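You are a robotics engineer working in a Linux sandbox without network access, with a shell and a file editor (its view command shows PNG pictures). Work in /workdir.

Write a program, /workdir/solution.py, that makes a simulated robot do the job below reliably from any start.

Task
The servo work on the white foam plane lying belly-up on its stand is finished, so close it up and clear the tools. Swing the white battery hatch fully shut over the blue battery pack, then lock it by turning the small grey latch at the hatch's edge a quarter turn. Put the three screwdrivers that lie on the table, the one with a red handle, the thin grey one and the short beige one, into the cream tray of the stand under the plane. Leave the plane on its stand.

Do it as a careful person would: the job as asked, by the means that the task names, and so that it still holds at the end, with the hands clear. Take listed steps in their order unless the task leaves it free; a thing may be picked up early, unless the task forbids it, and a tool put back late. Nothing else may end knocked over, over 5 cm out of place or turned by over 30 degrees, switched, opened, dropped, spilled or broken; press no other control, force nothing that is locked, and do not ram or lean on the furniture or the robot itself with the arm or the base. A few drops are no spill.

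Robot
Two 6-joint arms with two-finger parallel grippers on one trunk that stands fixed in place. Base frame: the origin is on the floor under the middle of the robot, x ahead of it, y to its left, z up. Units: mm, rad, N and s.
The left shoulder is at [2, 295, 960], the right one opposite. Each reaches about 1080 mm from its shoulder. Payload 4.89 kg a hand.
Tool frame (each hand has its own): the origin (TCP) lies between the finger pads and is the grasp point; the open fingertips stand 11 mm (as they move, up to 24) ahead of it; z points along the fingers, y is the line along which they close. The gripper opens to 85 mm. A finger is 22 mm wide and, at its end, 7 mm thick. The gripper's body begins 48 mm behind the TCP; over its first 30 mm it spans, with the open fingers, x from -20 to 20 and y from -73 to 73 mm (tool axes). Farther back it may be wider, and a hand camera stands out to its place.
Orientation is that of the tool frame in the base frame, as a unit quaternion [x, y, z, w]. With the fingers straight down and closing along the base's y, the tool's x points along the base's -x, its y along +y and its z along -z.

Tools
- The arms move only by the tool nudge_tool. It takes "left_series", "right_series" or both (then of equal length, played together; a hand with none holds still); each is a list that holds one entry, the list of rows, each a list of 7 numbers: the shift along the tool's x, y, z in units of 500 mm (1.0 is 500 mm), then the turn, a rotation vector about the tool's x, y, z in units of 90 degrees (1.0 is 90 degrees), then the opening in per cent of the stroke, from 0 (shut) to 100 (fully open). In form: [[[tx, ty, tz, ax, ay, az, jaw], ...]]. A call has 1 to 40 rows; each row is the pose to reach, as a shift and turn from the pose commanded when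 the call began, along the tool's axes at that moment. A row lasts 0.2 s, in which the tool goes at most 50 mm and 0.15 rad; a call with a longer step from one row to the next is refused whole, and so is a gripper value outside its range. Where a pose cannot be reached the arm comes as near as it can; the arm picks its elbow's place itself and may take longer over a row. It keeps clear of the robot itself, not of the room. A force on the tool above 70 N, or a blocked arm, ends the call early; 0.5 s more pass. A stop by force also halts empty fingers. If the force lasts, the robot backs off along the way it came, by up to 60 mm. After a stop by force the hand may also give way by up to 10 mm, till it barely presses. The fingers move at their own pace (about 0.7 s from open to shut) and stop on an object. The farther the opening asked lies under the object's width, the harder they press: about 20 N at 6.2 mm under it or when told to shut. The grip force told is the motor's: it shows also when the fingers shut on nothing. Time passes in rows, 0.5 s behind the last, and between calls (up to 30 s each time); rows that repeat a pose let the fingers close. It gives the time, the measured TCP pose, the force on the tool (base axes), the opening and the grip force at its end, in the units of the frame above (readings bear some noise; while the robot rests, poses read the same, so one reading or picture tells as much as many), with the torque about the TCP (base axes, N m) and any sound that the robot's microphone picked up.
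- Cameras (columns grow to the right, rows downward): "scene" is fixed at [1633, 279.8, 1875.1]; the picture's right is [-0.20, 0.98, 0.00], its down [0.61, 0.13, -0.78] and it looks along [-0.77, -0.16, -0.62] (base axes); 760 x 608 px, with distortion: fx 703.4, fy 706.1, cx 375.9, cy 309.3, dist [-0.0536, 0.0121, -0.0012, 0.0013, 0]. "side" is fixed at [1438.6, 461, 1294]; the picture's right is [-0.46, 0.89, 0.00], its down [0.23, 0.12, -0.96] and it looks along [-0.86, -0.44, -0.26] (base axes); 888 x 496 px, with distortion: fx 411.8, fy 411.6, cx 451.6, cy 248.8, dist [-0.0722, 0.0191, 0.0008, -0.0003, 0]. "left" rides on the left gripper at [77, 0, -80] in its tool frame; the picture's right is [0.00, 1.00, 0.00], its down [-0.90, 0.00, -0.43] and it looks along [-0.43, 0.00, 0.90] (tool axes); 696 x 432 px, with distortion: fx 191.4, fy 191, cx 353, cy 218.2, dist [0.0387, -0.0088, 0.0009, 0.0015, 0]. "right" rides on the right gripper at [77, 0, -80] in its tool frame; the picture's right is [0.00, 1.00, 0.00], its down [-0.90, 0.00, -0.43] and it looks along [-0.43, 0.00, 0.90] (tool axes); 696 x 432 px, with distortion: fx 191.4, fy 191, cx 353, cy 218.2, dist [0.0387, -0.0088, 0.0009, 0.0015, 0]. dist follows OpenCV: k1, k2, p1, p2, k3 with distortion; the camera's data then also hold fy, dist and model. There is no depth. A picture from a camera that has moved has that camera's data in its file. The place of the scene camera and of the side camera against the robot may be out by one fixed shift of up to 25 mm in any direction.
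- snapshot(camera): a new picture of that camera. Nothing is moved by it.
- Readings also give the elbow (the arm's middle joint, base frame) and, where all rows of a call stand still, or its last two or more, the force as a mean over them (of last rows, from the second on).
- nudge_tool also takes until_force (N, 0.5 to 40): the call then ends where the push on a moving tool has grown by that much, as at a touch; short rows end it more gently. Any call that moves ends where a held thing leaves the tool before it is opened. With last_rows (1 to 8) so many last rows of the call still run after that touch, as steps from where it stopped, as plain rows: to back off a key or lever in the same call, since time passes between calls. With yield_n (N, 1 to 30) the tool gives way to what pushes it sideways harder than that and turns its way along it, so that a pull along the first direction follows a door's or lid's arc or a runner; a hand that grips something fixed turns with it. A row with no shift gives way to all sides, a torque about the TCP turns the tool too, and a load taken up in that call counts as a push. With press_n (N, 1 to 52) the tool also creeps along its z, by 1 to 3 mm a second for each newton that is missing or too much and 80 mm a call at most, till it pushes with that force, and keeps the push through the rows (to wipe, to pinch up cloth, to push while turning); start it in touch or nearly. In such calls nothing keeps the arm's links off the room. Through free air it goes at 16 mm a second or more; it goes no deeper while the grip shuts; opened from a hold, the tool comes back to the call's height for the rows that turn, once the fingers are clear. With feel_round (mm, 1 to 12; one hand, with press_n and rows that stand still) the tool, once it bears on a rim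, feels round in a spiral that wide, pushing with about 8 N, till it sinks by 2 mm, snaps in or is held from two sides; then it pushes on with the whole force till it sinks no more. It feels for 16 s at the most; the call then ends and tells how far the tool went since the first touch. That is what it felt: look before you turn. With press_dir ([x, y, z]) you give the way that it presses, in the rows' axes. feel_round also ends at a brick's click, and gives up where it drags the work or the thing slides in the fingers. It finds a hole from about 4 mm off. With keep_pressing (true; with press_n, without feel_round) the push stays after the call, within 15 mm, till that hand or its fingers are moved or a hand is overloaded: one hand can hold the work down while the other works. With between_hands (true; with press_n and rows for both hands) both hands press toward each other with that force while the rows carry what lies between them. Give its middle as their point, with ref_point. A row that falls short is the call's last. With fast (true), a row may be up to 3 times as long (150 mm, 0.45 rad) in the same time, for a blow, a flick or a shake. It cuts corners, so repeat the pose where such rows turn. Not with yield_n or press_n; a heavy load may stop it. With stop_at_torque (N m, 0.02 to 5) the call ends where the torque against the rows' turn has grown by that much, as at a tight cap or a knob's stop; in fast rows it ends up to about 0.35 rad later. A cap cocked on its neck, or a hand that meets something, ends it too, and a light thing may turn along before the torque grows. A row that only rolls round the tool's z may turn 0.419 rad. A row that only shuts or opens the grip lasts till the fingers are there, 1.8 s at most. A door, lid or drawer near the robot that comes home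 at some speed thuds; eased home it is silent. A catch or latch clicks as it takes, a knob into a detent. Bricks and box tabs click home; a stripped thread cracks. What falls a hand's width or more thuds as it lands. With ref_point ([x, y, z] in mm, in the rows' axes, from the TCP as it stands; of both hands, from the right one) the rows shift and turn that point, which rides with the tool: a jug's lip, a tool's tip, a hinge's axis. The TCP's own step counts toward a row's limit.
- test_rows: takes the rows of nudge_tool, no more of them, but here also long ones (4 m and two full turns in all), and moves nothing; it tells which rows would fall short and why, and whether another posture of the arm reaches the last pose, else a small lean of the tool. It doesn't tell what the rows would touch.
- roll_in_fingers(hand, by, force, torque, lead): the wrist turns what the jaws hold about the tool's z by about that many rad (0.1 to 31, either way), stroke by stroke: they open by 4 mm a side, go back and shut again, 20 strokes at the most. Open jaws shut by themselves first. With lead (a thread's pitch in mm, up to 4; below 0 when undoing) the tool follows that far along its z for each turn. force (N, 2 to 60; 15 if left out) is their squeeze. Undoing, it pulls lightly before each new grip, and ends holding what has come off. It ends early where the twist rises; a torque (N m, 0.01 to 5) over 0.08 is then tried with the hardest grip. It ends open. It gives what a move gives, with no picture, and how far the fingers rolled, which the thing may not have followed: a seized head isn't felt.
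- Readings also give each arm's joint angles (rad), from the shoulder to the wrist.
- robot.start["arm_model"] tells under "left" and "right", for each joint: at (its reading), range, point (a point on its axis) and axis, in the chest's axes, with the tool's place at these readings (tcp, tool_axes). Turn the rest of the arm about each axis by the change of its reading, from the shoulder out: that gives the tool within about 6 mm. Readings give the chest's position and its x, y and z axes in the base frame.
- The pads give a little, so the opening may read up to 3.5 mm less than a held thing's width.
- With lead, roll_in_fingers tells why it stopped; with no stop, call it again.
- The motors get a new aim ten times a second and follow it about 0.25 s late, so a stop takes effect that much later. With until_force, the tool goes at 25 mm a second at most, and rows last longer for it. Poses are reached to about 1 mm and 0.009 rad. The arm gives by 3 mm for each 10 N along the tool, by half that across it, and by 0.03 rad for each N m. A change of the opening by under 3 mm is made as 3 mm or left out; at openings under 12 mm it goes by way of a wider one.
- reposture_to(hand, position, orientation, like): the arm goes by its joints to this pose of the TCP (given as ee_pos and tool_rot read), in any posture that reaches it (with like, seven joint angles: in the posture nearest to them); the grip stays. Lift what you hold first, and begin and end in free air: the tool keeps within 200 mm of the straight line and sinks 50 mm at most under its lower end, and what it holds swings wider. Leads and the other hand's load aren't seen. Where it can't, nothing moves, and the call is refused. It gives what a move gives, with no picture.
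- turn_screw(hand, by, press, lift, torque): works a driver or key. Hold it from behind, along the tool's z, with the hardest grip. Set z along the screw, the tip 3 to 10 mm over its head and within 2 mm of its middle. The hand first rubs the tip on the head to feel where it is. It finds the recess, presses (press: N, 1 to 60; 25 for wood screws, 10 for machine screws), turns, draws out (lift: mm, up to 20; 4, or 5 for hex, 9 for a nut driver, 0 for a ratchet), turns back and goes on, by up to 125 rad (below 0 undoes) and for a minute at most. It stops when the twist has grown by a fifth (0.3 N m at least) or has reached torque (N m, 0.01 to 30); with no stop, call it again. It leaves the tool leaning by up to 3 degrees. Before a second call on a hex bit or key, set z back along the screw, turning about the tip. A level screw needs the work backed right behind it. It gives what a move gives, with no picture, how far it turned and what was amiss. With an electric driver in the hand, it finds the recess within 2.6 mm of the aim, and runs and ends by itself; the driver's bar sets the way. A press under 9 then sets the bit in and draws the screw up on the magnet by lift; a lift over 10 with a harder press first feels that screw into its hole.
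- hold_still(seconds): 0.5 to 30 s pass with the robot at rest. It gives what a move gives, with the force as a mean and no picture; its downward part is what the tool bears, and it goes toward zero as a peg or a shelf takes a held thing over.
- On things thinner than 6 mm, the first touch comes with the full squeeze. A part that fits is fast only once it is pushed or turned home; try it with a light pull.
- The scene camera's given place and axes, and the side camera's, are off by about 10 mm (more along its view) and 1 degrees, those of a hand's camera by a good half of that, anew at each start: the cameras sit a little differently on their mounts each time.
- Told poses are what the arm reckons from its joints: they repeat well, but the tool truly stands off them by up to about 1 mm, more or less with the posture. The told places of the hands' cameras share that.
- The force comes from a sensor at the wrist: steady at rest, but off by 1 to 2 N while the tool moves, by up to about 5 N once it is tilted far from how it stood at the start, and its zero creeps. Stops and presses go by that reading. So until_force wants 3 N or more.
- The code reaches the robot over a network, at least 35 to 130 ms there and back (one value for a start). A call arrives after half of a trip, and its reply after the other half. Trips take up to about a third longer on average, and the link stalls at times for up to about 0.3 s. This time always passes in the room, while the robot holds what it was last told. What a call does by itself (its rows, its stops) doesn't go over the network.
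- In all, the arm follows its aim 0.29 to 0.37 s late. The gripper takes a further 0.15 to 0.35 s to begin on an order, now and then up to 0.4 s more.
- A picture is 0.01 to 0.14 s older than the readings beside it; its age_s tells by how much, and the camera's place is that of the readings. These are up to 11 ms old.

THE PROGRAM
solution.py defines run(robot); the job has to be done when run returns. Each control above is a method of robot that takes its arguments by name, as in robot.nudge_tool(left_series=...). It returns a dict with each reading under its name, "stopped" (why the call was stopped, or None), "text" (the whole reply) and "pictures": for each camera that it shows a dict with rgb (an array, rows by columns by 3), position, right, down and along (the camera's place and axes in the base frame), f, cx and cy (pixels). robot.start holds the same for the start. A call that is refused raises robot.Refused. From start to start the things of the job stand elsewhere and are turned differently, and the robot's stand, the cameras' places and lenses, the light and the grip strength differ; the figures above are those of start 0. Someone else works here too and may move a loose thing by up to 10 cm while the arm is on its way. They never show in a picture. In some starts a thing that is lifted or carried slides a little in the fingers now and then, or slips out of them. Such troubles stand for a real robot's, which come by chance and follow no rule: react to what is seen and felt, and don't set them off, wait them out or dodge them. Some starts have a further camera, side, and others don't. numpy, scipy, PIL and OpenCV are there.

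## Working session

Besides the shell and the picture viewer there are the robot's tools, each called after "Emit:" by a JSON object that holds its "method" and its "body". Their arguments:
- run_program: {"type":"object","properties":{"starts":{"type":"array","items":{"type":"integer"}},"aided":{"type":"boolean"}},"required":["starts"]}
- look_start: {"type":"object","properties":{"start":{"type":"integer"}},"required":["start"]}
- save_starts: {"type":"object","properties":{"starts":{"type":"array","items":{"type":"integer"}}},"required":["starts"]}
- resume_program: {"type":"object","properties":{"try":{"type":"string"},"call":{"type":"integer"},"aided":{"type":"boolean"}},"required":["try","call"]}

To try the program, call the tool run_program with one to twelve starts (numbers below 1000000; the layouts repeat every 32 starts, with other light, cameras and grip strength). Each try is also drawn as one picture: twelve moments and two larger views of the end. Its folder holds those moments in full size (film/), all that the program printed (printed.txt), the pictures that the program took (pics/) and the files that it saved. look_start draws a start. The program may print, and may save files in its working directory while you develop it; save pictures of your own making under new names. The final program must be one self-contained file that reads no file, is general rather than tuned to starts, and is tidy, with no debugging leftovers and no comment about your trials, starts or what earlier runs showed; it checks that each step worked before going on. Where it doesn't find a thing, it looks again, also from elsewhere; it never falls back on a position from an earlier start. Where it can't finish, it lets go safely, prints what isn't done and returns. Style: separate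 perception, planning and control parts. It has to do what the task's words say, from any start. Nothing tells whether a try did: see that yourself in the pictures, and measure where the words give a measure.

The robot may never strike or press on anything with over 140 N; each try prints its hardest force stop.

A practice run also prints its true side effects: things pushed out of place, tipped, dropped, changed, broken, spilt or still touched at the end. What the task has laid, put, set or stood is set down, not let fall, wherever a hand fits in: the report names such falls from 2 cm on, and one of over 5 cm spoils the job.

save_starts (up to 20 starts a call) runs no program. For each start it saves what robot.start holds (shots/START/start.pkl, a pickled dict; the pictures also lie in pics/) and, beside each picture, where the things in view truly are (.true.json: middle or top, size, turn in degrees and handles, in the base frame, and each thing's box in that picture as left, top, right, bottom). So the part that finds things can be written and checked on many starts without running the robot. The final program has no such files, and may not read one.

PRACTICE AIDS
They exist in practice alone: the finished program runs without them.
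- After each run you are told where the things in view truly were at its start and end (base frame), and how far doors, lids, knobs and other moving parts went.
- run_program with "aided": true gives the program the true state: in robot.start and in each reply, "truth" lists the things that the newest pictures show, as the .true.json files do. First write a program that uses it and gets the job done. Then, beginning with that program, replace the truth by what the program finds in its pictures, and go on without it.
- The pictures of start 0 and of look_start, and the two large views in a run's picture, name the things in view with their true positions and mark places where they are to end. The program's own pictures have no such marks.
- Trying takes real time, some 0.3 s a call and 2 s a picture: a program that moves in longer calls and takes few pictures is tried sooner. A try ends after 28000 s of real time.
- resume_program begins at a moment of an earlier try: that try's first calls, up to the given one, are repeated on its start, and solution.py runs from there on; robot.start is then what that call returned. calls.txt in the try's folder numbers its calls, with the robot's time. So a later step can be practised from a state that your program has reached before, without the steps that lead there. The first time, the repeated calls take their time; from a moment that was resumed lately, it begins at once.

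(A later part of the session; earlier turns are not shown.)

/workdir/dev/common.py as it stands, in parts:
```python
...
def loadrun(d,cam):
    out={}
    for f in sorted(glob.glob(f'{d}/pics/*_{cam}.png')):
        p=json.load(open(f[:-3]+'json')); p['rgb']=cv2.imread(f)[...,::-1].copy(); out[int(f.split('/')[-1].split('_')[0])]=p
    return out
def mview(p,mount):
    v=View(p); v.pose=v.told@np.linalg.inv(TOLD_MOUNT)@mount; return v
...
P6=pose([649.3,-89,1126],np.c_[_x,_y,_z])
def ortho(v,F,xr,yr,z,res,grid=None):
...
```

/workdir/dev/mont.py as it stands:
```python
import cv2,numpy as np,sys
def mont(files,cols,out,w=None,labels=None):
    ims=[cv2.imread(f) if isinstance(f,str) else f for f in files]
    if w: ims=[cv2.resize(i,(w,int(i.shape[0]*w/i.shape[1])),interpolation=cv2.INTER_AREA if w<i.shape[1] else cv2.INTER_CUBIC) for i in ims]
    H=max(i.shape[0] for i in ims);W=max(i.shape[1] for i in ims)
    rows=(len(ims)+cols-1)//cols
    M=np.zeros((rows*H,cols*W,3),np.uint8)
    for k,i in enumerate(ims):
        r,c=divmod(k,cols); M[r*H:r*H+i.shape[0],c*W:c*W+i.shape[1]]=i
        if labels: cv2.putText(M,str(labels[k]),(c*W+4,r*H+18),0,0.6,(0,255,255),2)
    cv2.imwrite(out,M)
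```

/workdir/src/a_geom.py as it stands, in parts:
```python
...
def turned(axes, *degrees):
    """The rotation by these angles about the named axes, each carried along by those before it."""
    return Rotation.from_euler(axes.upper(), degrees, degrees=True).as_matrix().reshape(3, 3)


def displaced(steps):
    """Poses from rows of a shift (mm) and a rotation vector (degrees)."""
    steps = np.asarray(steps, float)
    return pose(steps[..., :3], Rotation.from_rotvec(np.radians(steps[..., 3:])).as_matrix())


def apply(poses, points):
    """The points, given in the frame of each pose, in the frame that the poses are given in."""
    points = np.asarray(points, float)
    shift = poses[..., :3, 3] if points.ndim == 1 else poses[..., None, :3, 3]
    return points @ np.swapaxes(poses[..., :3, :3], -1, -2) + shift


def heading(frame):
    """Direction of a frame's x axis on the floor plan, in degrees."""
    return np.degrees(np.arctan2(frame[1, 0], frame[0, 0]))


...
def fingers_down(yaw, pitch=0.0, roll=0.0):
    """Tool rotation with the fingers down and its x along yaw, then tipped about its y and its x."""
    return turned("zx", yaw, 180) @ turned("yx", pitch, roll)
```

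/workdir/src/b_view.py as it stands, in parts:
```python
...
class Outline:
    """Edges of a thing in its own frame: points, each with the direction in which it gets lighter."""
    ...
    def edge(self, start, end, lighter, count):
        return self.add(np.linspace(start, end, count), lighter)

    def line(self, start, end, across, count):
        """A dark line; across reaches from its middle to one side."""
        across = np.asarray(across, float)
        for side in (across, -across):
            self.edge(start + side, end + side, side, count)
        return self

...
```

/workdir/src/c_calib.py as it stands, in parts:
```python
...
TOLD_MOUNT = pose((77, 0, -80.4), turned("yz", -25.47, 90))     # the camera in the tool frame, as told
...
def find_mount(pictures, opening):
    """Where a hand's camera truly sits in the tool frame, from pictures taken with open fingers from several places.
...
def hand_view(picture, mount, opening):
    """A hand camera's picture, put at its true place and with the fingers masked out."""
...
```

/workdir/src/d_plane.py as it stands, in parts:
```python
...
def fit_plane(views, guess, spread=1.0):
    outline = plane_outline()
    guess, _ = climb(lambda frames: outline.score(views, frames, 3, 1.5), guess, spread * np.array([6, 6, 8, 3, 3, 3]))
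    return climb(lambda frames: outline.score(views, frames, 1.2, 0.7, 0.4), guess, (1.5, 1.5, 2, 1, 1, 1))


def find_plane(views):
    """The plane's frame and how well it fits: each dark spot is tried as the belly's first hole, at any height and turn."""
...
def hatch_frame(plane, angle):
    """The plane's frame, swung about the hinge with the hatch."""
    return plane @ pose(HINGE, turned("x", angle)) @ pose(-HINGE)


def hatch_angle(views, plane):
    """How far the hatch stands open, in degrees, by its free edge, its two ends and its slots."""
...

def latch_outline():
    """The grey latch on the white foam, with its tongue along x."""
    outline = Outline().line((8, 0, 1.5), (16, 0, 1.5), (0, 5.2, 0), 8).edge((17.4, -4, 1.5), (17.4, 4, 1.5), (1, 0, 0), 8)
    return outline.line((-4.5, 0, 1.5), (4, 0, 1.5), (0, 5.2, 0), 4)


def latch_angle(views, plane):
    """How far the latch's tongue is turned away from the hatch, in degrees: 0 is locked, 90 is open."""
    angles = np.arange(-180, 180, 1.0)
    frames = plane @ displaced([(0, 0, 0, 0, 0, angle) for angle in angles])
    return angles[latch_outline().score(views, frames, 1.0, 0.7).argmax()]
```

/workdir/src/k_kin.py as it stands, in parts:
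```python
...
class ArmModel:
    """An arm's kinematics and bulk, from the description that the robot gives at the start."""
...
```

```bash
cd /workdir && cat > src/p_hand.py <<'E'


# ======================================================================== control: one hand

class Trouble(Exception):
    """A step could not be done."""


def steps_between(start, end, stride, turn):
    """Poses from start (left out) to end, at most stride (mm) and turn (rad) apart."""
    shift = end[:3, 3] - start[:3, 3]
    twist = Rotation.from_matrix(start[:3, :3].T @ end[:3, :3]).as_rotvec()
    count = int(max(np.linalg.norm(shift) / stride, np.linalg.norm(twist) / turn)) + 1
    shares = np.arange(1, count + 1)[:, None] / count
    return list(pose(start[:3, 3] + shares * shift, start[:3, :3] @ Rotation.from_rotvec(shares * twist).as_matrix()))


class Hand:
    """One arm with its gripper and its camera."""

    def __init__(self, robot, side):
        self.robot, self.side = robot, side
        self.arm = ArmModel(robot.start, side)
        self.reading = robot.start
        self.grip = STROKE
        self.mount, self.open_pictures = TOLD_MOUNT, []

    def read(self, name):
        return np.asarray(self.reading[f"{self.side}_{name}"], float)

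    def pose(self):
        return pose(self.read("ee_pos"), Rotation.from_quat(self.read("tool_rot")).as_matrix())

    def joints(self):
        return self.read("joint angles")[self.arm.moving]

    def opening(self):
        return float(self.read("opening"))

    def play(self, poses, **options):
        """Run these poses as rows; tells whether the call was stopped."""
        steps = np.linalg.inv(self.pose()) @ np.array(poses)
        twists = Rotation.from_matrix(steps[:, :3, :3]).as_rotvec()
        rows = np.column_stack([steps[:, :3, 3] / 500, twists / (np.pi / 2), np.full(len(steps), 100 * self.grip / STROKE)])
        self.reading = self.robot.nudge_tool(**{f"{self.side}_series": [rows.tolist()]}, **options)
        return bool(self.reading["stopped"])

    def feel(self, targets, stride=3.0, turn=0.1, **options):
        """Move through the targets till a stop that the options ask for; tells whether one came."""
        poses = [self.pose()]
        for target in targets:
            poses += steps_between(poses[-1], target, stride, turn)
        poses = poses[1:] + [poses[-1]]
        for first in range(0, len(poses), 40):
            rows = poses[first:first + 40]
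            if self.play(rows, **options):
                return True
            if np.linalg.norm(self.pose()[:3, 3] - rows[-1][:3, 3]) > 8:
                raise Trouble(f"the {self.side} arm fell short of its aim")
        return False

    def move(self, targets, stride=40.0, exact=False):
        """Move through the targets in free air."""
        if self.feel(targets, stride, 0.14):
            raise Trouble(f"the {self.side} arm was stopped on its way")
        if exact and np.linalg.norm(self.pose()[:3, 3] - targets[-1][:3, 3]) > 0.4:
            self.play([targets[-1]] * 2)

    def set_grip(self, opening):
        self.grip = opening
        self.play([self.pose()] * 5)
        return self.opening()

    def snapshot(self):
        picture = self.robot.snapshot(camera=self.side)["pictures"][self.side]
        if self.opening() > STROKE - 1:
            self.open_pictures.append(picture)
        return picture

    def look(self):
        return hand_view(self.snapshot(), self.mount, self.opening())

    def calibrate(self):
        """Find the camera's mount from the pictures taken with open fingers, and give those as views."""
        self.mount, fit = find_mount(self.open_pictures, STROKE)
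        if fit < 0.2:
            raise Trouble(f"the {self.side} camera does not show the fingers")
        return [hand_view(picture, self.mount, STROKE) for picture in self.open_pictures]
E
sed -i 's/^PAD_TIP = 11.0 .*/&\nSTROKE = 85.0                                                   # between the open fingers/' src/c_calib.py
cat > dev/build.py <<'E'
import glob,sys
parts=[open(f).read() for f in sorted(glob.glob('/workdir/src/[0a-z]_*.py'))]
txt=''.join(parts)
for extra in sys.argv[1:]: txt+='\n\n'+open(extra).read()
open('/workdir/solution.py','w').write(txt)
E
cat > dev/ex3.py <<'E'
np.set_printoptions(suppress=True,linewidth=200,precision=2)
def T_(r,name):
    for t in r.get('truth',[]):
        if t['name']==name: return t
def tell(h,plane,tag):
    D=np.linalg.inv(plane)@h.pose()
    print(tag,h.reading['clock'],D[:3,3],round(heading(D),1),'F',h.read('force'),'T',h.read('ft_torque'),'open',h.opening(),h.read('finger_force'),h.reading['stopped'],[l for l in h.reading['text'].split('\n') if 'heard' in l])
def run(robot):
    h=Hand(robot,'right')
    for at,yaw in (((480,-200,1320),180),((520,-150,1320),130),((520,-150,1320),90)):
        h.move([pose(at,fingers_down(yaw))]); h.snapshot()
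    views=h.calibrate(); plane,fit=find_plane(views)
    truth=np.array(T_(robot.start,'hatch latch')['pivot'])
    print('plane',plane[:3,3]-truth,heading(plane),fit,h.mount[:3,3])
    def at(p,yaw): return plane@pose(p,fingers_down(yaw))
    for p,yaw in (((0,0,135),150),((0,-10,135),220),((20,-30,135),270)):
        h.move([at(p,yaw)]); h.snapshot()
    views=h.calibrate(); plane,fit=fit_plane(views,plane)
    a=hatch_angle(views[-2:],plane)
    print('plane',plane[:3,3]-truth,heading(plane),fit,h.mount[:3,3],a)
    h.grip=0; h.move([at((45,-75,125),270)])
    def arc(deg,r=62,off=3):
        c=apply(hatch_frame(np.eye(4),deg),(45,HINGE[1]+r,HINGE[2]+off))
        return at(c+[0,-11,24],270)
    h.move([at((45,-70,85),270)],20)
    h.move([arc(d) for d in np.linspace(85,12,14)]); tell(h,plane,'arc')
    print(h.feel([arc(-6)],2,until_force=4)); tell(h,plane,'touch')
    h.move([at((45,5,70),270)]); h.grip=STROKE
    near=[]
    for p,yaw in (((45,20,65),270),((65,0,55),180),((20,0,55),180)):
        h.move([at(p,yaw)]); near.append(h.look())
    plane,fit=fit_plane(near,plane,0.3)
    print('plane',plane[:3,3]-truth,heading(plane),fit,hatch_angle(near,plane),latch_angle(near,plane))
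    h.grip=20; h.move([at((0,0,50),270)],exact=True); tell(h,plane,'over'); h.look()
    print(h.feel([at((0,0,28.5),270)],3,until_force=4)); tell(h,plane,'down');h.look()
    h.set_grip(0); tell(h,plane,'grip'); h.look()
    for yaw in range(255,164,-15):
        s=h.feel([at((0,0,28.5),yaw)],3,0.07,stop_at_torque=0.15); tell(h,plane,'turn'); r=robot.snapshot(camera='scene'); print(T_(r,'hatch latch'))
        if s: break
    h.set_grip(20); tell(h,plane,'open')
    h.move([h.pose()@pose((0,0,-30))]); h.grip=STROKE
    for p,yaw in (((20,0,55),180),((65,0,55),180),((45,20,65),270)):
        h.move([at(p,yaw)]); near.append(h.look())
E
python3 dev/build.py dev/ex3.py
```

```text
(no output)
```

Emit:
{"method": "run_program", "body": {"starts": [3], "aided": true}}

```text
start 3: the program ran to its end; ended at 66 s after 51 calls; force stops 0; side effects: none; picture: runs/005_start3/film.png
truly, at the start (base frame, mm): battery hatch middle [686.0, -105.0, 1166.0], turned to 80.0 degrees (shut 0.0, open 165.0); hatch latch middle [615.0, -51.0, 1131.0], turned to 90.0 degrees (shut 0.0, open 90.0); flat screwdriver middle [761.0, 363.0, 770.0], turned 95.0 degrees; parts tray middle [705.0, -36.0, 797.0], turned 168.0 degrees; fine screwdriver middle [681.0, 267.0, 768.0], turned 135.0 degrees; pocket screwdriver middle [605.0, 202.0, 766.0], turned 135.0 degrees; left main wheel middle [567.0, -175.0, 1194.0], turned to -0.2 degrees (shut 0.0, open 360.0); right main wheel middle [611.0, 73.0, 1200.0], turned to -0.2 degrees (shut 0.0, open 360.0); elevator link adjuster middle [211.0, -20.0, 1092.0], turned to 360.0 degrees (shut 0.0, open 1080.0); rudder link adjuster middle [219.0, 45.0, 1033.0], turned to -360.0 degrees (shut 0.0, open 1080.0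); elevator middle [173.0, 25.0, 1068.0], turned to 3.0 degrees (shut 0.0, open 30.0); foam trainer plane middle [554.0, -41.0, 1037.0], turned 170.0 degrees; battery strap middle [656.0, -80.0, 1086.0], its own corners [[661.0, -94.0, 1064.0], [645.0, -92.0, 1065.0], [653.0, -53.0, 1090.0], [669.0, -56.0, 1089.0]], 79% lying open; battery pack middle [659.0, -72.0, 1074.0], turned 170.0 degrees; rudder middle [146.0, 33.0, 976.0], turned to -3.0 degrees (shut 0.0, open 35.0)
truly, at the end (base frame, mm): battery hatch middle [690.0, -67.0, 1122.0], turned to -0.0 degrees (shut 0.0, open 165.0); hatch latch middle [617.0, -54.0, 1132.0], turned to 0.8 degrees (shut 0.0, open 90.0); flat screwdriver middle [761.0, 363.0, 770.0], turned 95.0 degrees; parts tray middle [704.0, -40.0, 797.0], turned 168.0 degrees; fine screwdriver middle [681.0, 267.0, 768.0], turned 135.0 degrees; pocket screwdriver middle [605.0, 202.0, 766.0], turned 135.0 degrees; right main wheel middle [615.0, 73.0, 1202.0], turned to -0.0 degrees (shut 0.0, open 360.0); battery lead middle [731.0, -88.0, 1089.0]; blue pack plug middle [743.0, -62.0, 1083.0], turned 168.0 degrees; foam trainer plane middle [554.0, -37.0, 1038.0], turned 168.0 degrees; left main wheel middle [564.0, -174.0, 1193.0], turned to -0.1 degrees (shut 0.0, open 360.0); steering clamp screw middle [812.0, -117.0, 1116.0], turned to -0.0 degrees (shut 0.0, open 360.0); nose wheel middle [837.0, -101.0, 1180.0], turned to -0.1 degrees (shut 0.0, open 360.0); nose gear middle [837.0, -106.0, 1151.0], turned to 0.0 degrees (shut 0.0, open 40.0); elevator link adjuster middle [212.0, -6.0, 1095.0], turned to 360.0 degrees (shut 0.0, open 1080.0); model stand middle [635.0, -36.0, 939.0], turned 168.0 degrees
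truly, parts that move: battery hatch turns from 0 (shut) to 165 (open) degrees: 80 at the start, -0 to 80 on the way, -0 at the end; hatch latch turns from 0 (shut) to 90 (open) degrees: 90 at the start, -0 to 90 on the way, 0.8 at the end; left main wheel turns from 0 (shut) to 360 (open) degrees: -0.2 at the start, -0.2 to -0.1 on the way, -0.1 at the end; right main wheel turns from 0 (shut) to 360 (open) degrees: -0.2 at the start, -0.2 to -0 on the way, -0 at the end; elevator link adjuster turns from 0 (shut) to 1080 (open) degrees: 360 at the start, 360 to 360 on the way, 360 at the end; rudder link adjuster turns from 0 (shut) to 1080 (open) degrees: -360 at the start, -360 to -360 on the way, -360 at the end; elevator turns from 0 (shut) to 30 (open) degrees: 3 at the start, 3 to 3 on the way, 3 at the end; rudder turns from 0 (shut) to 35 (open) degrees: -3 at the start, -3 to -3 on the way, -3 at the end
20.0 0.1 None []
grip 43.0 [ 0.22 -0.58 27.69] -90.2 F [ 0.4 -0.6  0.2] T [ 0.01 -0.05  0.  ] open 4.0 37.2 None []
turn 45.6 [-0.01  0.52 28.46] -105.0 F [-0.5 -0.1 -1.4] T [ 0.03 -0.04  0.01] open 4.0 36.5 None []
{'name': 'hatch latch', 'centre': [615.0, -50.0, 1131.0], 'handles': [[614.0, -53.0, 1135.0]], 'moves': 'turns', 'axis': [0.04, -0.02, 1.0], 'pivot': [614.0, -53.0, 1127.0], 'now': 75.0, 'shut_open': [0.0, 90.0]}
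turn 47.4 [-0.22  0.07 28.25] -119.8 F [-0.8  0.1 -2.1] T [ 0.04 -0.03  0.  ] open 4.0 36.8 None []
{'name': 'hatch latch', 'centre': [616.0, -51.0, 1131.0], 'handles': [[614.0, -53.0, 1135.0]], 'moves': 'turns', 'axis': [0.04, -0.03, 1.0], 'pivot': [613.0, -53.0, 1127.0], 'now': 60.3, 'shut_open': [0.0, 90.0]}
turn 49.1 [-0.27  0.27 28.45] -135.3 F [-1.2 -0.4 -0.8] T [ 0.07 -0.17  0.  ] open 4.0 36.5 None []
{'name': 'hatch latch', 'centre': [616.0, -51.0, 1131.0], 'handles': [[614.0, -53.0, 1135.0]], 'moves': 'turns', 'axis': [0.04, -0.03, 1.0], 'pivot': [613.0, -53.0, 1127.0], 'now': 44.7, 'shut_open': [0.0, 90.0]}
turn 50.9 [ 0.   -0.09 28.37] -150.1 F [-1.3  0.  -1.3] T [ 0.04 -0.04  0.  ] open 4.0 36.8 None []
{'name': 'hatch latch', 'centre': [617.0, -52.0, 1131.0], 'handles': [[614.0, -54.0, 1135.0]], 'moves': 'turns', 'axis': [0.04, -0.03, 1.0], 'pivot': [614.0, -53.0, 1127.0], 'now': 30.0, 'shut_open': [0.0, 90.0]}
turn 52.7 [ 0.16  0.05 28.78] -164.8 F [-0.9 -0.2 -0.9] T [ 0.05 -0.16 -0.01] open 4.0 36.7 None []
{'name': 'hatch latch', 'centre': [617.0, -53.0, 1132.0], 'handles': [[614.0, -54.0, 1135.0]], 'moves': 'turns', 'axis': [0.05, -0.03, 1.0], 'pivot': [614.0, -53.0, 1127.0], 'now': 15.0, 'shut_open': [0.0, 90.0]}
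turn 54.4 [ 0.16  0.24 28.17] 179.9 F [-0.4  0.2 -1.7] T [ 0.04 -0.05  0.06] open 4.0 37.0 None []
{'name': 'hatch latch', 'centre': [617.0, -54.0, 1131.0], 'handles': [[614.0, -54.0, 1135.0]], 'moves': 'turns', 'axis': [0.04, -0.03, 1.0], 'pivot': [614.0, -53.0, 1127.0], 'now': -0.0, 'shut_open': [0.0, 90.0]}
turn 55.4 [ 0.03  0.23 28.76] 179.0 F [-0.5  0.  -0.1] T [0.05 0.06 0.  ] open 4.0 37.1 stopped in row 2 (right hand): the torque grew by the amount asked; the commanded pose is now the measured one []
{'name': 'hatch latch', 'centre': [617.0, -54.0, 1132.0], 'handles': [[614.0, -54.0, 1135.0]], 'moves': 'turns', 'axis': [0.04, -0.05, 1.0], 'pivot': [614.0, -53.0, 1127.0], 'now': 0.9, 'shut_open': [0.0, 90.0]}
open 58.5 [ 0.08  0.21 27.77] 179.0 F [0.1 0.  0. ] T [0.   0.01 0.  ] open 20.0 0.0 None []
```

```bash
cd /workdir && head -12 runs/005_start3/printed.txt; ls runs/005_start3/pics | tr '\n' ' '; cut -c1-150 runs/005_start3/calls.txt | head -60
```

```text
plane [-2.25  1.23  0.08] -9.390307629556489 0.4849347770214081 [ 77.1    0.11 -79.55]
plane [-1.57  1.2  -0.56] -9.672346236316832 0.5111686587333679 [ 77.13   0.3  -79.47] 80.0
arc 24.3 [45.3   3.46 38.48] -90.0 F [-0.2 -0.4  0.1] T [ 0.05 -0.04  0.01] open 0.0 24.4 None []
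True
touch 26.9 [45.23  4.93 24.62] -90.0 F [-0.1 -0.3  0.9] T [ 0.06 -0.02  0.  ] open 0.0 24.0 stopped in row 10 (right hand): the force on the tool changed by as much as was asked; the commanded pose now lies on the row's line, as far along as the tool got ['heard: thud']
plane [-1.22  1.39 -0.12] -9.734810234193572 0.34553050994873047 -0.5 70.0
over 38.1 [-0.06  0.09 50.2 ] -89.6 F [ 0.1 -0.3 -0.1] T [0.06 0.   0.  ] open 20.0 0.0 None []
False
down 40.7 [ 0.   -0.51 27.78] -90.2 F [-0.2 -0.2  0.3] T [ 0.03 -0.03  0.  ] open 20.0 0.1 None []
grip 43.0 [ 0.22 -0.58 27.69] -90.2 F [ 0.4 -0.6  0.2] T [ 0.01 -0.05  0.  ] open 4.0 37.2 None []
turn 45.6 [-0.01  0.52 28.46] -105.0 F [-0.5 -0.1 -1.4] T [ 0.03 -0.04  0.01] open 4.0 36.5 None []
{'name': 'hatch latch', 'centre': [615.0, -50.0, 1131.0], 'handles': [[614.0, -53.0, 1135.0]], 'moves': 'turns', 'axis': [0.04, -0.02, 1.0], 'pivot': [614.0, -53.0, 1127.0], 'now': 75.0, 'shut_open': [0.0, 90.0]}
000_left.json 000_left.png 000_right.json 000_right.png 000_scene.json 000_scene.png 000_side.json 000_side.png 002_right.json 002_right.png 004_right.json 004_right.png 007_right.json 007_right.png 009_right.json 009_right.png 012_right.json 012_right.png 014_right.json 014_right.png 024_right.json 024_right.png 026_right.json 026_right.png 028_right.json 028_right.png 031_right.json 031_right.png 033_right.json 033_right.png 035_right.json 035_right.png 038_scene.json 038_scene.png 040_scene.json 040_scene.png 042_scene.json 042_scene.png 044_scene.json 044_scene.png 046_scene.json 046_scene.png 048_scene.json 048_scene.png 050_scene.json 050_scene.png 055_right.json 055_right.png 057_right.json 057_right.png 059_right.json 059_right.png 1 1.7 s nudge_tool
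2 1.8 s snapshot
3 4.0 s nudge_tool
4 4.1 s snapshot
5 6.0 s nudge_tool
6 6.1 s snapshot
7 10.9 s nudge_tool
8 10.9 s snapshot
9 13.6 s nudge_tool
10 13.6 s snapshot
11 15.9 s nudge_tool
12 16.0 s snapshot
13 19.2 s nudge_tool
14 20.6 s nudge_tool
15 24.3 s nudge_tool
16 26.9 s nudge_tool
17 28.2 s nudge_tool
18 29.9 s nudge_tool
19 29.9 s snapshot
20 33.2 s nudge_tool
21 33.3 s snapshot
22 34.6 s nudge_tool
23 34.6 s snapshot
24 38.1 s nudge_tool
25 38.1 s snapshot
26 40.7 s nudge_tool
27 40.7 s snapshot
28 43.0 s nudge_tool
29 43.1 s snapshot
30 45.6 s nudge_tool
31 45.7 s snapshot
32 47.4 s nudge_tool
33 47.4 s snapshot
34 49.1 s nudge_tool
35 49.2 s snapshot
36 50.9 s nudge_tool
37 51.0 s snapshot
38 52.7 s nudge_tool
39 52.7 s snapshot
40 54.4 s nudge_tool
41 54.5 s snapshot
42 55.4 s nudge_tool
43 55.5 s snapshot
44 58.5 s nudge_tool
45 59.5 s nudge_tool
46 61.2 s nudge_tool
47 61.3 s snapshot
48 62.6 s nudge_tool
49 62.6 s snapshot
50 65.9 s nudge_tool
51 66.0 s snapshot
```

View /workdir/runs/005_start3/film.png

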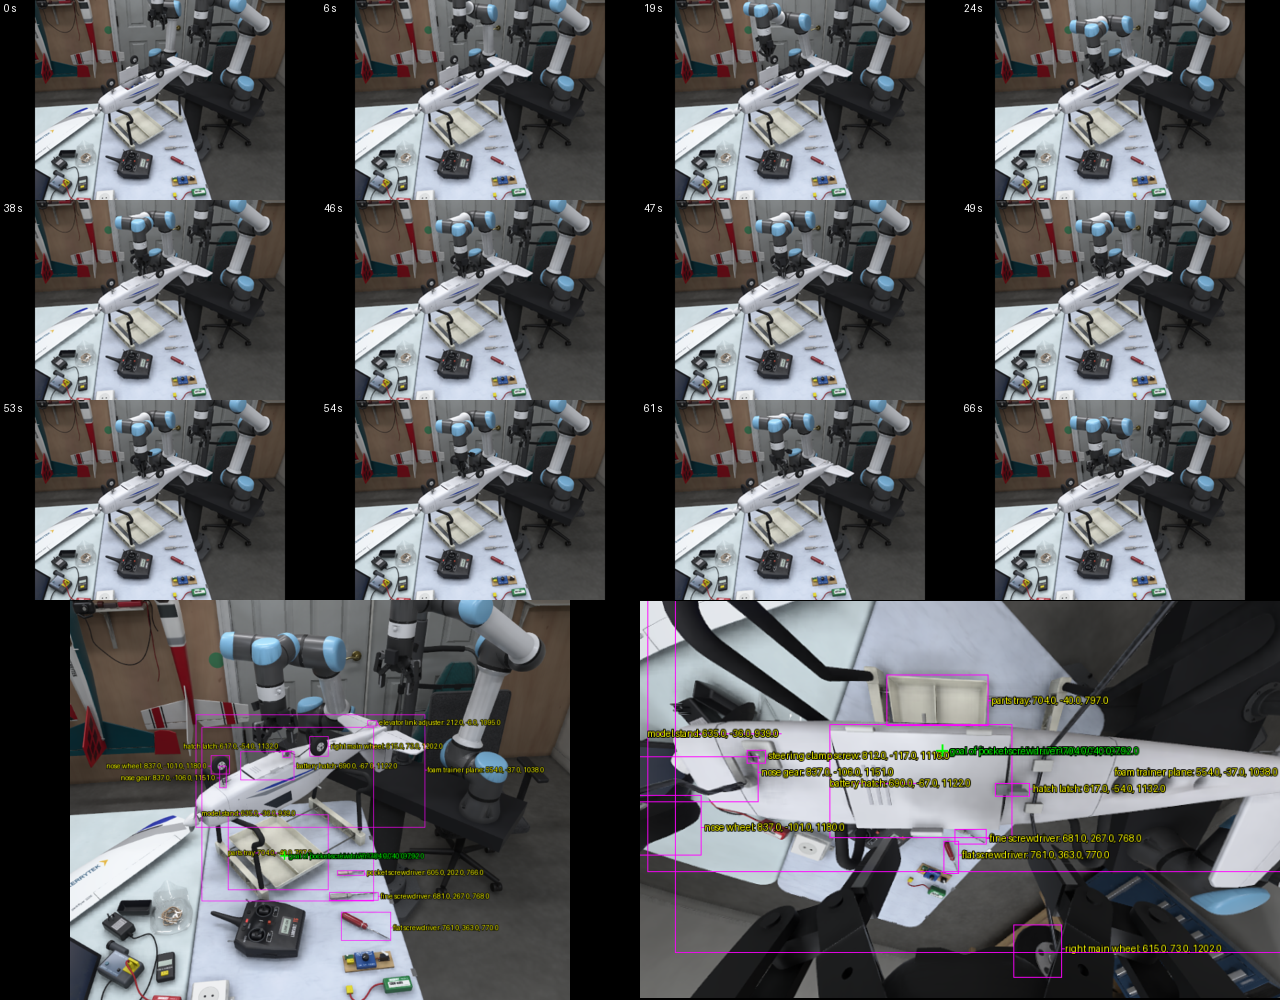

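```bash
cd /workdir && cat >> dev/common.py <<'E'
def dev(F,G=None):
    D=np.linalg.inv(P6 if G is None else G)@F; return np.r_[D[:3,3],np.degrees(Rotation.from_matrix(D[:3,:3]).as_rotvec())]
E
cat > dev/t.py <<'E'
exec(open('/workdir/dev/common.py').read())
R=loadrun('runs/005_start3','right')
m,f=find_mount([R[k] for k in (2,4,7,9,12,14)],85)
P,_=find_plane([hand_view(R[k],m,85) for k in (9,12,14)])
ims=[]
for ks in ((24,26,28),(55,57,59)):
    vs=[hand_view(R[k],m,85) for k in ks]
    F,s=fit_plane(vs,P,0.3); print(dev(F,P),s)
    for v in vs: ims.append(ortho(v,F,(-35,35),(-30,30),1.5,0.12,10))
mont(ims,3,'out/a.png')
E
python3 dev/t.py
```

```text
[ 0.18  0.22  0.42  0.08 -0.09 -0.02] 0.34554266929626465
[ 0.1   0.27  0.86  0.73  0.41 -1.96] 0.35352709889411926
```

View /workdir/out/a.png

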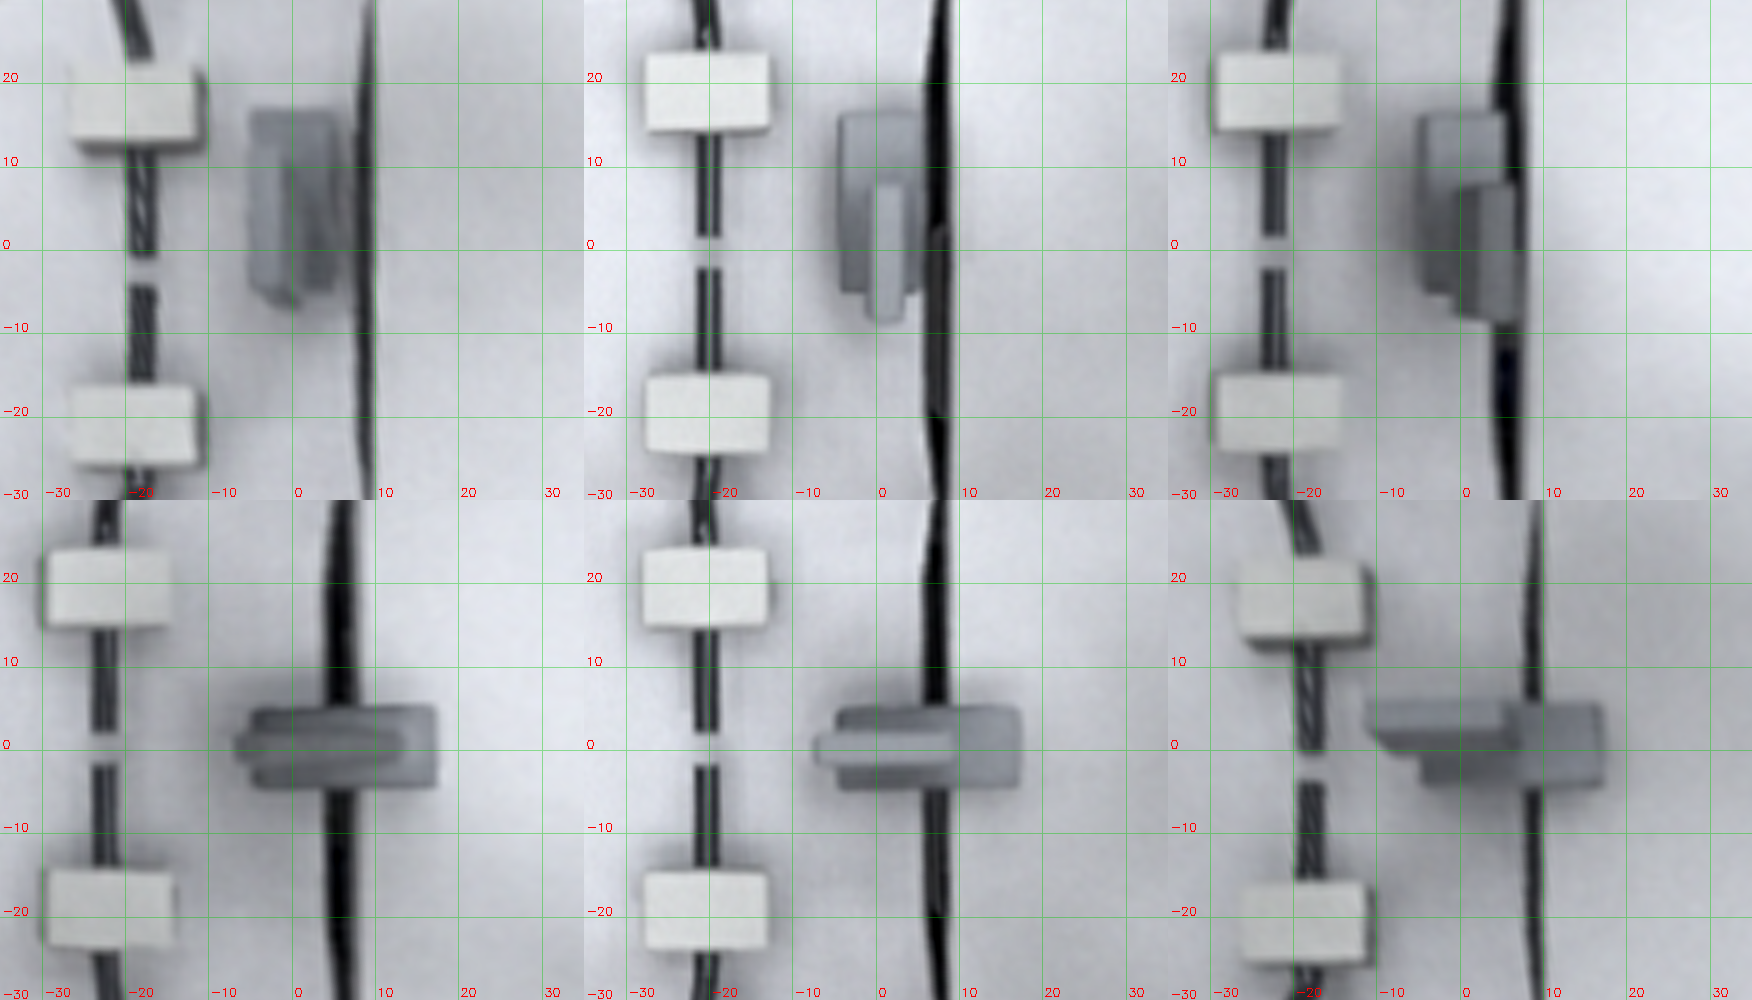

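```bash
cd /workdir && python3 - <<'E'
s=open('/workdir/src/d_plane.py').read()
i=s.index('def latch_outline():')
s=s[:i]+'''def latch_angle(views, plane):
    """How far the grey latch's tongue is turned away from the hatch, in degrees: 0 is locked, 90 is open."""
    tongue = Outline().line((8, 0, 1.5), (16, 0, 1.5), (0, 5.2, 0), 9).edge((17.2, -4, 1.5), (17.2, 4, 1.5), (1, 0, 0), 9)
    angles = np.arange(-30, 120, 0.5)
    turns = displaced([(0, 0, 0, 0, 0, angle) for angle in angles])
    off_the_gap = np.abs(apply(turns, tongue.points)[..., 0] - 6.7) > 4
    contrasts = np.nan_to_num([np.tanh(tongue.contrasts(view, plane @ turns, 1.0, 0.7) / 0.25) for view in views])
    return angles[((contrasts.mean(axis=0) * off_the_gap).sum(axis=1) / (off_the_gap.sum(axis=1) + 2)).argmax()]
'''
open('/workdir/src/d_plane.py','w').write(s)
E
cat > dev/t.py <<'E'
exec(open('/workdir/dev/common.py').read())
R=loadrun('runs/005_start3','right')
m,f=find_mount([R[k] for k in (2,4,7,9,12,14)],85)
P,_=find_plane([hand_view(R[k],m,85) for k in (9,12,14)])
for ks in ((9,12,14),(24,26,28),(55,57,59)):
    vs=[hand_view(R[k],m,85) for k in ks]
    F,s=fit_plane(vs,P,0.3); print(dev(F,P),s,latch_angle(vs,F),[latch_angle([v],F) for v in vs],hatch_angle(vs,F),[hatch_angle([v],F) for v in vs])
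R=loadrun('runs/004_start6','right'); m,ml=pickle.load(open('out/m6.pkl','rb'))
for ks in ((6,13,27),(47,50,52),(54,56,61)):
    vs=[hand_view(R[k],m,85) for k in ks]
    F,s=fit_plane(vs,P6,0.3); print(dev(F,P6),s,latch_angle(vs,F),[latch_angle([v],F) for v in vs],hatch_angle(vs,F),[hatch_angle([v],F) for v in vs])
E
python3 dev/t.py
```

```text
[-0.    0.01 -0.03  0.    0.01 -0.  ] 0.5495743751525879 93.0 [np.float64(51.0), np.float64(94.5), np.float64(89.5)] 80.0 [np.float64(0.0), np.float64(-4.5), np.float64(80.0)]
[ 0.18  0.22  0.42  0.08 -0.09 -0.02] 0.34554266929626465 91.5 [np.float64(91.0), np.float64(90.5), np.float64(92.5)] -0.5 [np.float64(-0.5), np.float64(0.0), np.float64(-0.5)]
[ 0.1   0.27  0.86  0.73  0.41 -1.96] 0.35352709889411926 1.0 [np.float64(1.5), np.float64(1.5), np.float64(0.5)] 0.5 [np.float64(0.5), np.float64(0.5), np.float64(0.5)]
[ 0.11  0.18  0.12  0.    0.06 -0.29] 0.5430460572242737 96.0 [np.float64(98.5), np.float64(91.5), np.float64(94.5)] 80.0 [np.float64(1.5), np.float64(78.0), np.float64(80.0)]
[-0.17  0.26  0.12  0.14  0.13 -0.25] 0.5311861038208008 97.0 [np.float64(92.5), np.float64(119.5), np.float64(119.5)] 0.0 [np.float64(-0.5), np.float64(1.0), np.float64(0.0)]
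[ 0.02  0.67 -0.68  0.14  0.11 -0.28] 0.39436307549476624 94.0 [np.float64(92.0), np.float64(94.0), np.float64(93.5)] 1.0 [np.float64(0.5), np.float64(1.0), np.float64(1.5)]
```

```bash
cd /workdir && cat > dev/t.py <<'E'
exec(open('/workdir/dev/common.py').read())
R=loadrun('runs/003_start6','left'); mr,ml=pickle.load(open('out/m6.pkl','rb'))
ks=[0,24,28,30,32,35,37,39]
for k in ks:
    v=mview(R[k],ml); T=v.told@np.linalg.inv(TOLD_MOUNT); print(k,T[:3,3],heading(T))
mont([R[k]['rgb'][...,::-1] for k in ks],3,'out/a.png',w=660,labels=ks)
E
python3 dev/t.py
```

```text
0 [ 363.53  137.14 1319.63] 179.97041185190665
24 [ 643.32  -81.13 1208.12] -2.945987352845751
28 [ 720.08  251.6  1100.21] 79.93122736316275
30 [720.42 200.09 949.91] 79.9541041604907
32 [720.63 149.93 900.91] 80.06585964548195
35 [750.75 279.94 950.02] 135.04701792855786
37 [719.82 249.91 879.45] 134.92902333550342
39 [720.89 249.98 950.67] -179.99561126528283
```

View /workdir/out/a.png

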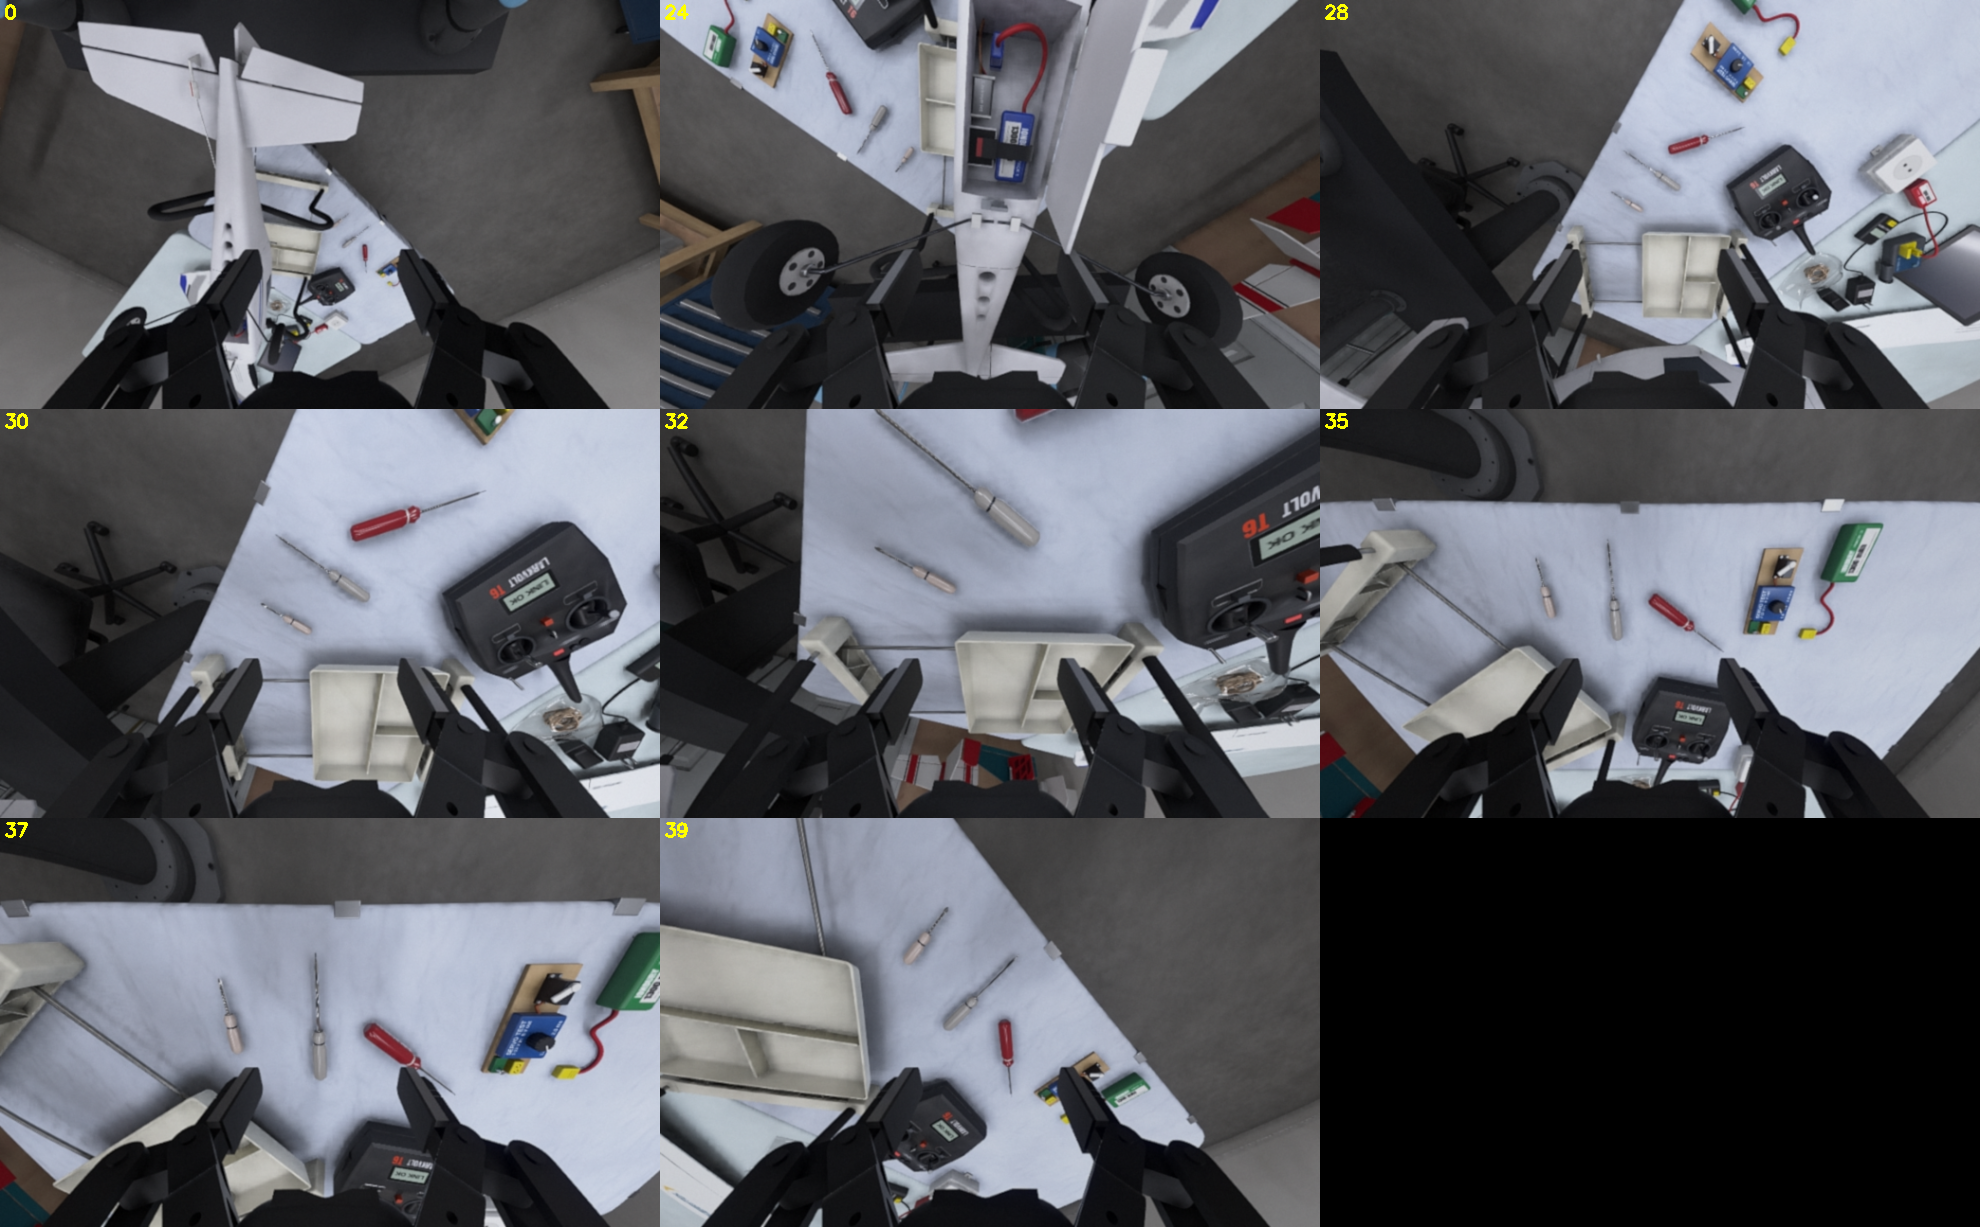

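```bash
cd /workdir && cat > dev/t.py <<'E'
exec(open('/workdir/dev/common.py').read())
R=loadrun('runs/003_start6','left'); mr,ml=pickle.load(open('out/m6.pkl','rb'))
ims=[]
for k in (30,32,35,37):
    v=mview(R[k],ml)
    for c,yaw,z in (((836,278),6,770),((716,232),135,768),((640,166),135,766)):
        F=pose((*c,z),turned('z',yaw)); ims.append(ortho(v,F,(-95,95),(-28,28),0,0.3,10))
mont(ims,3,'out/a.png')
E
python3 dev/t.py
```

```text
(no output)
```

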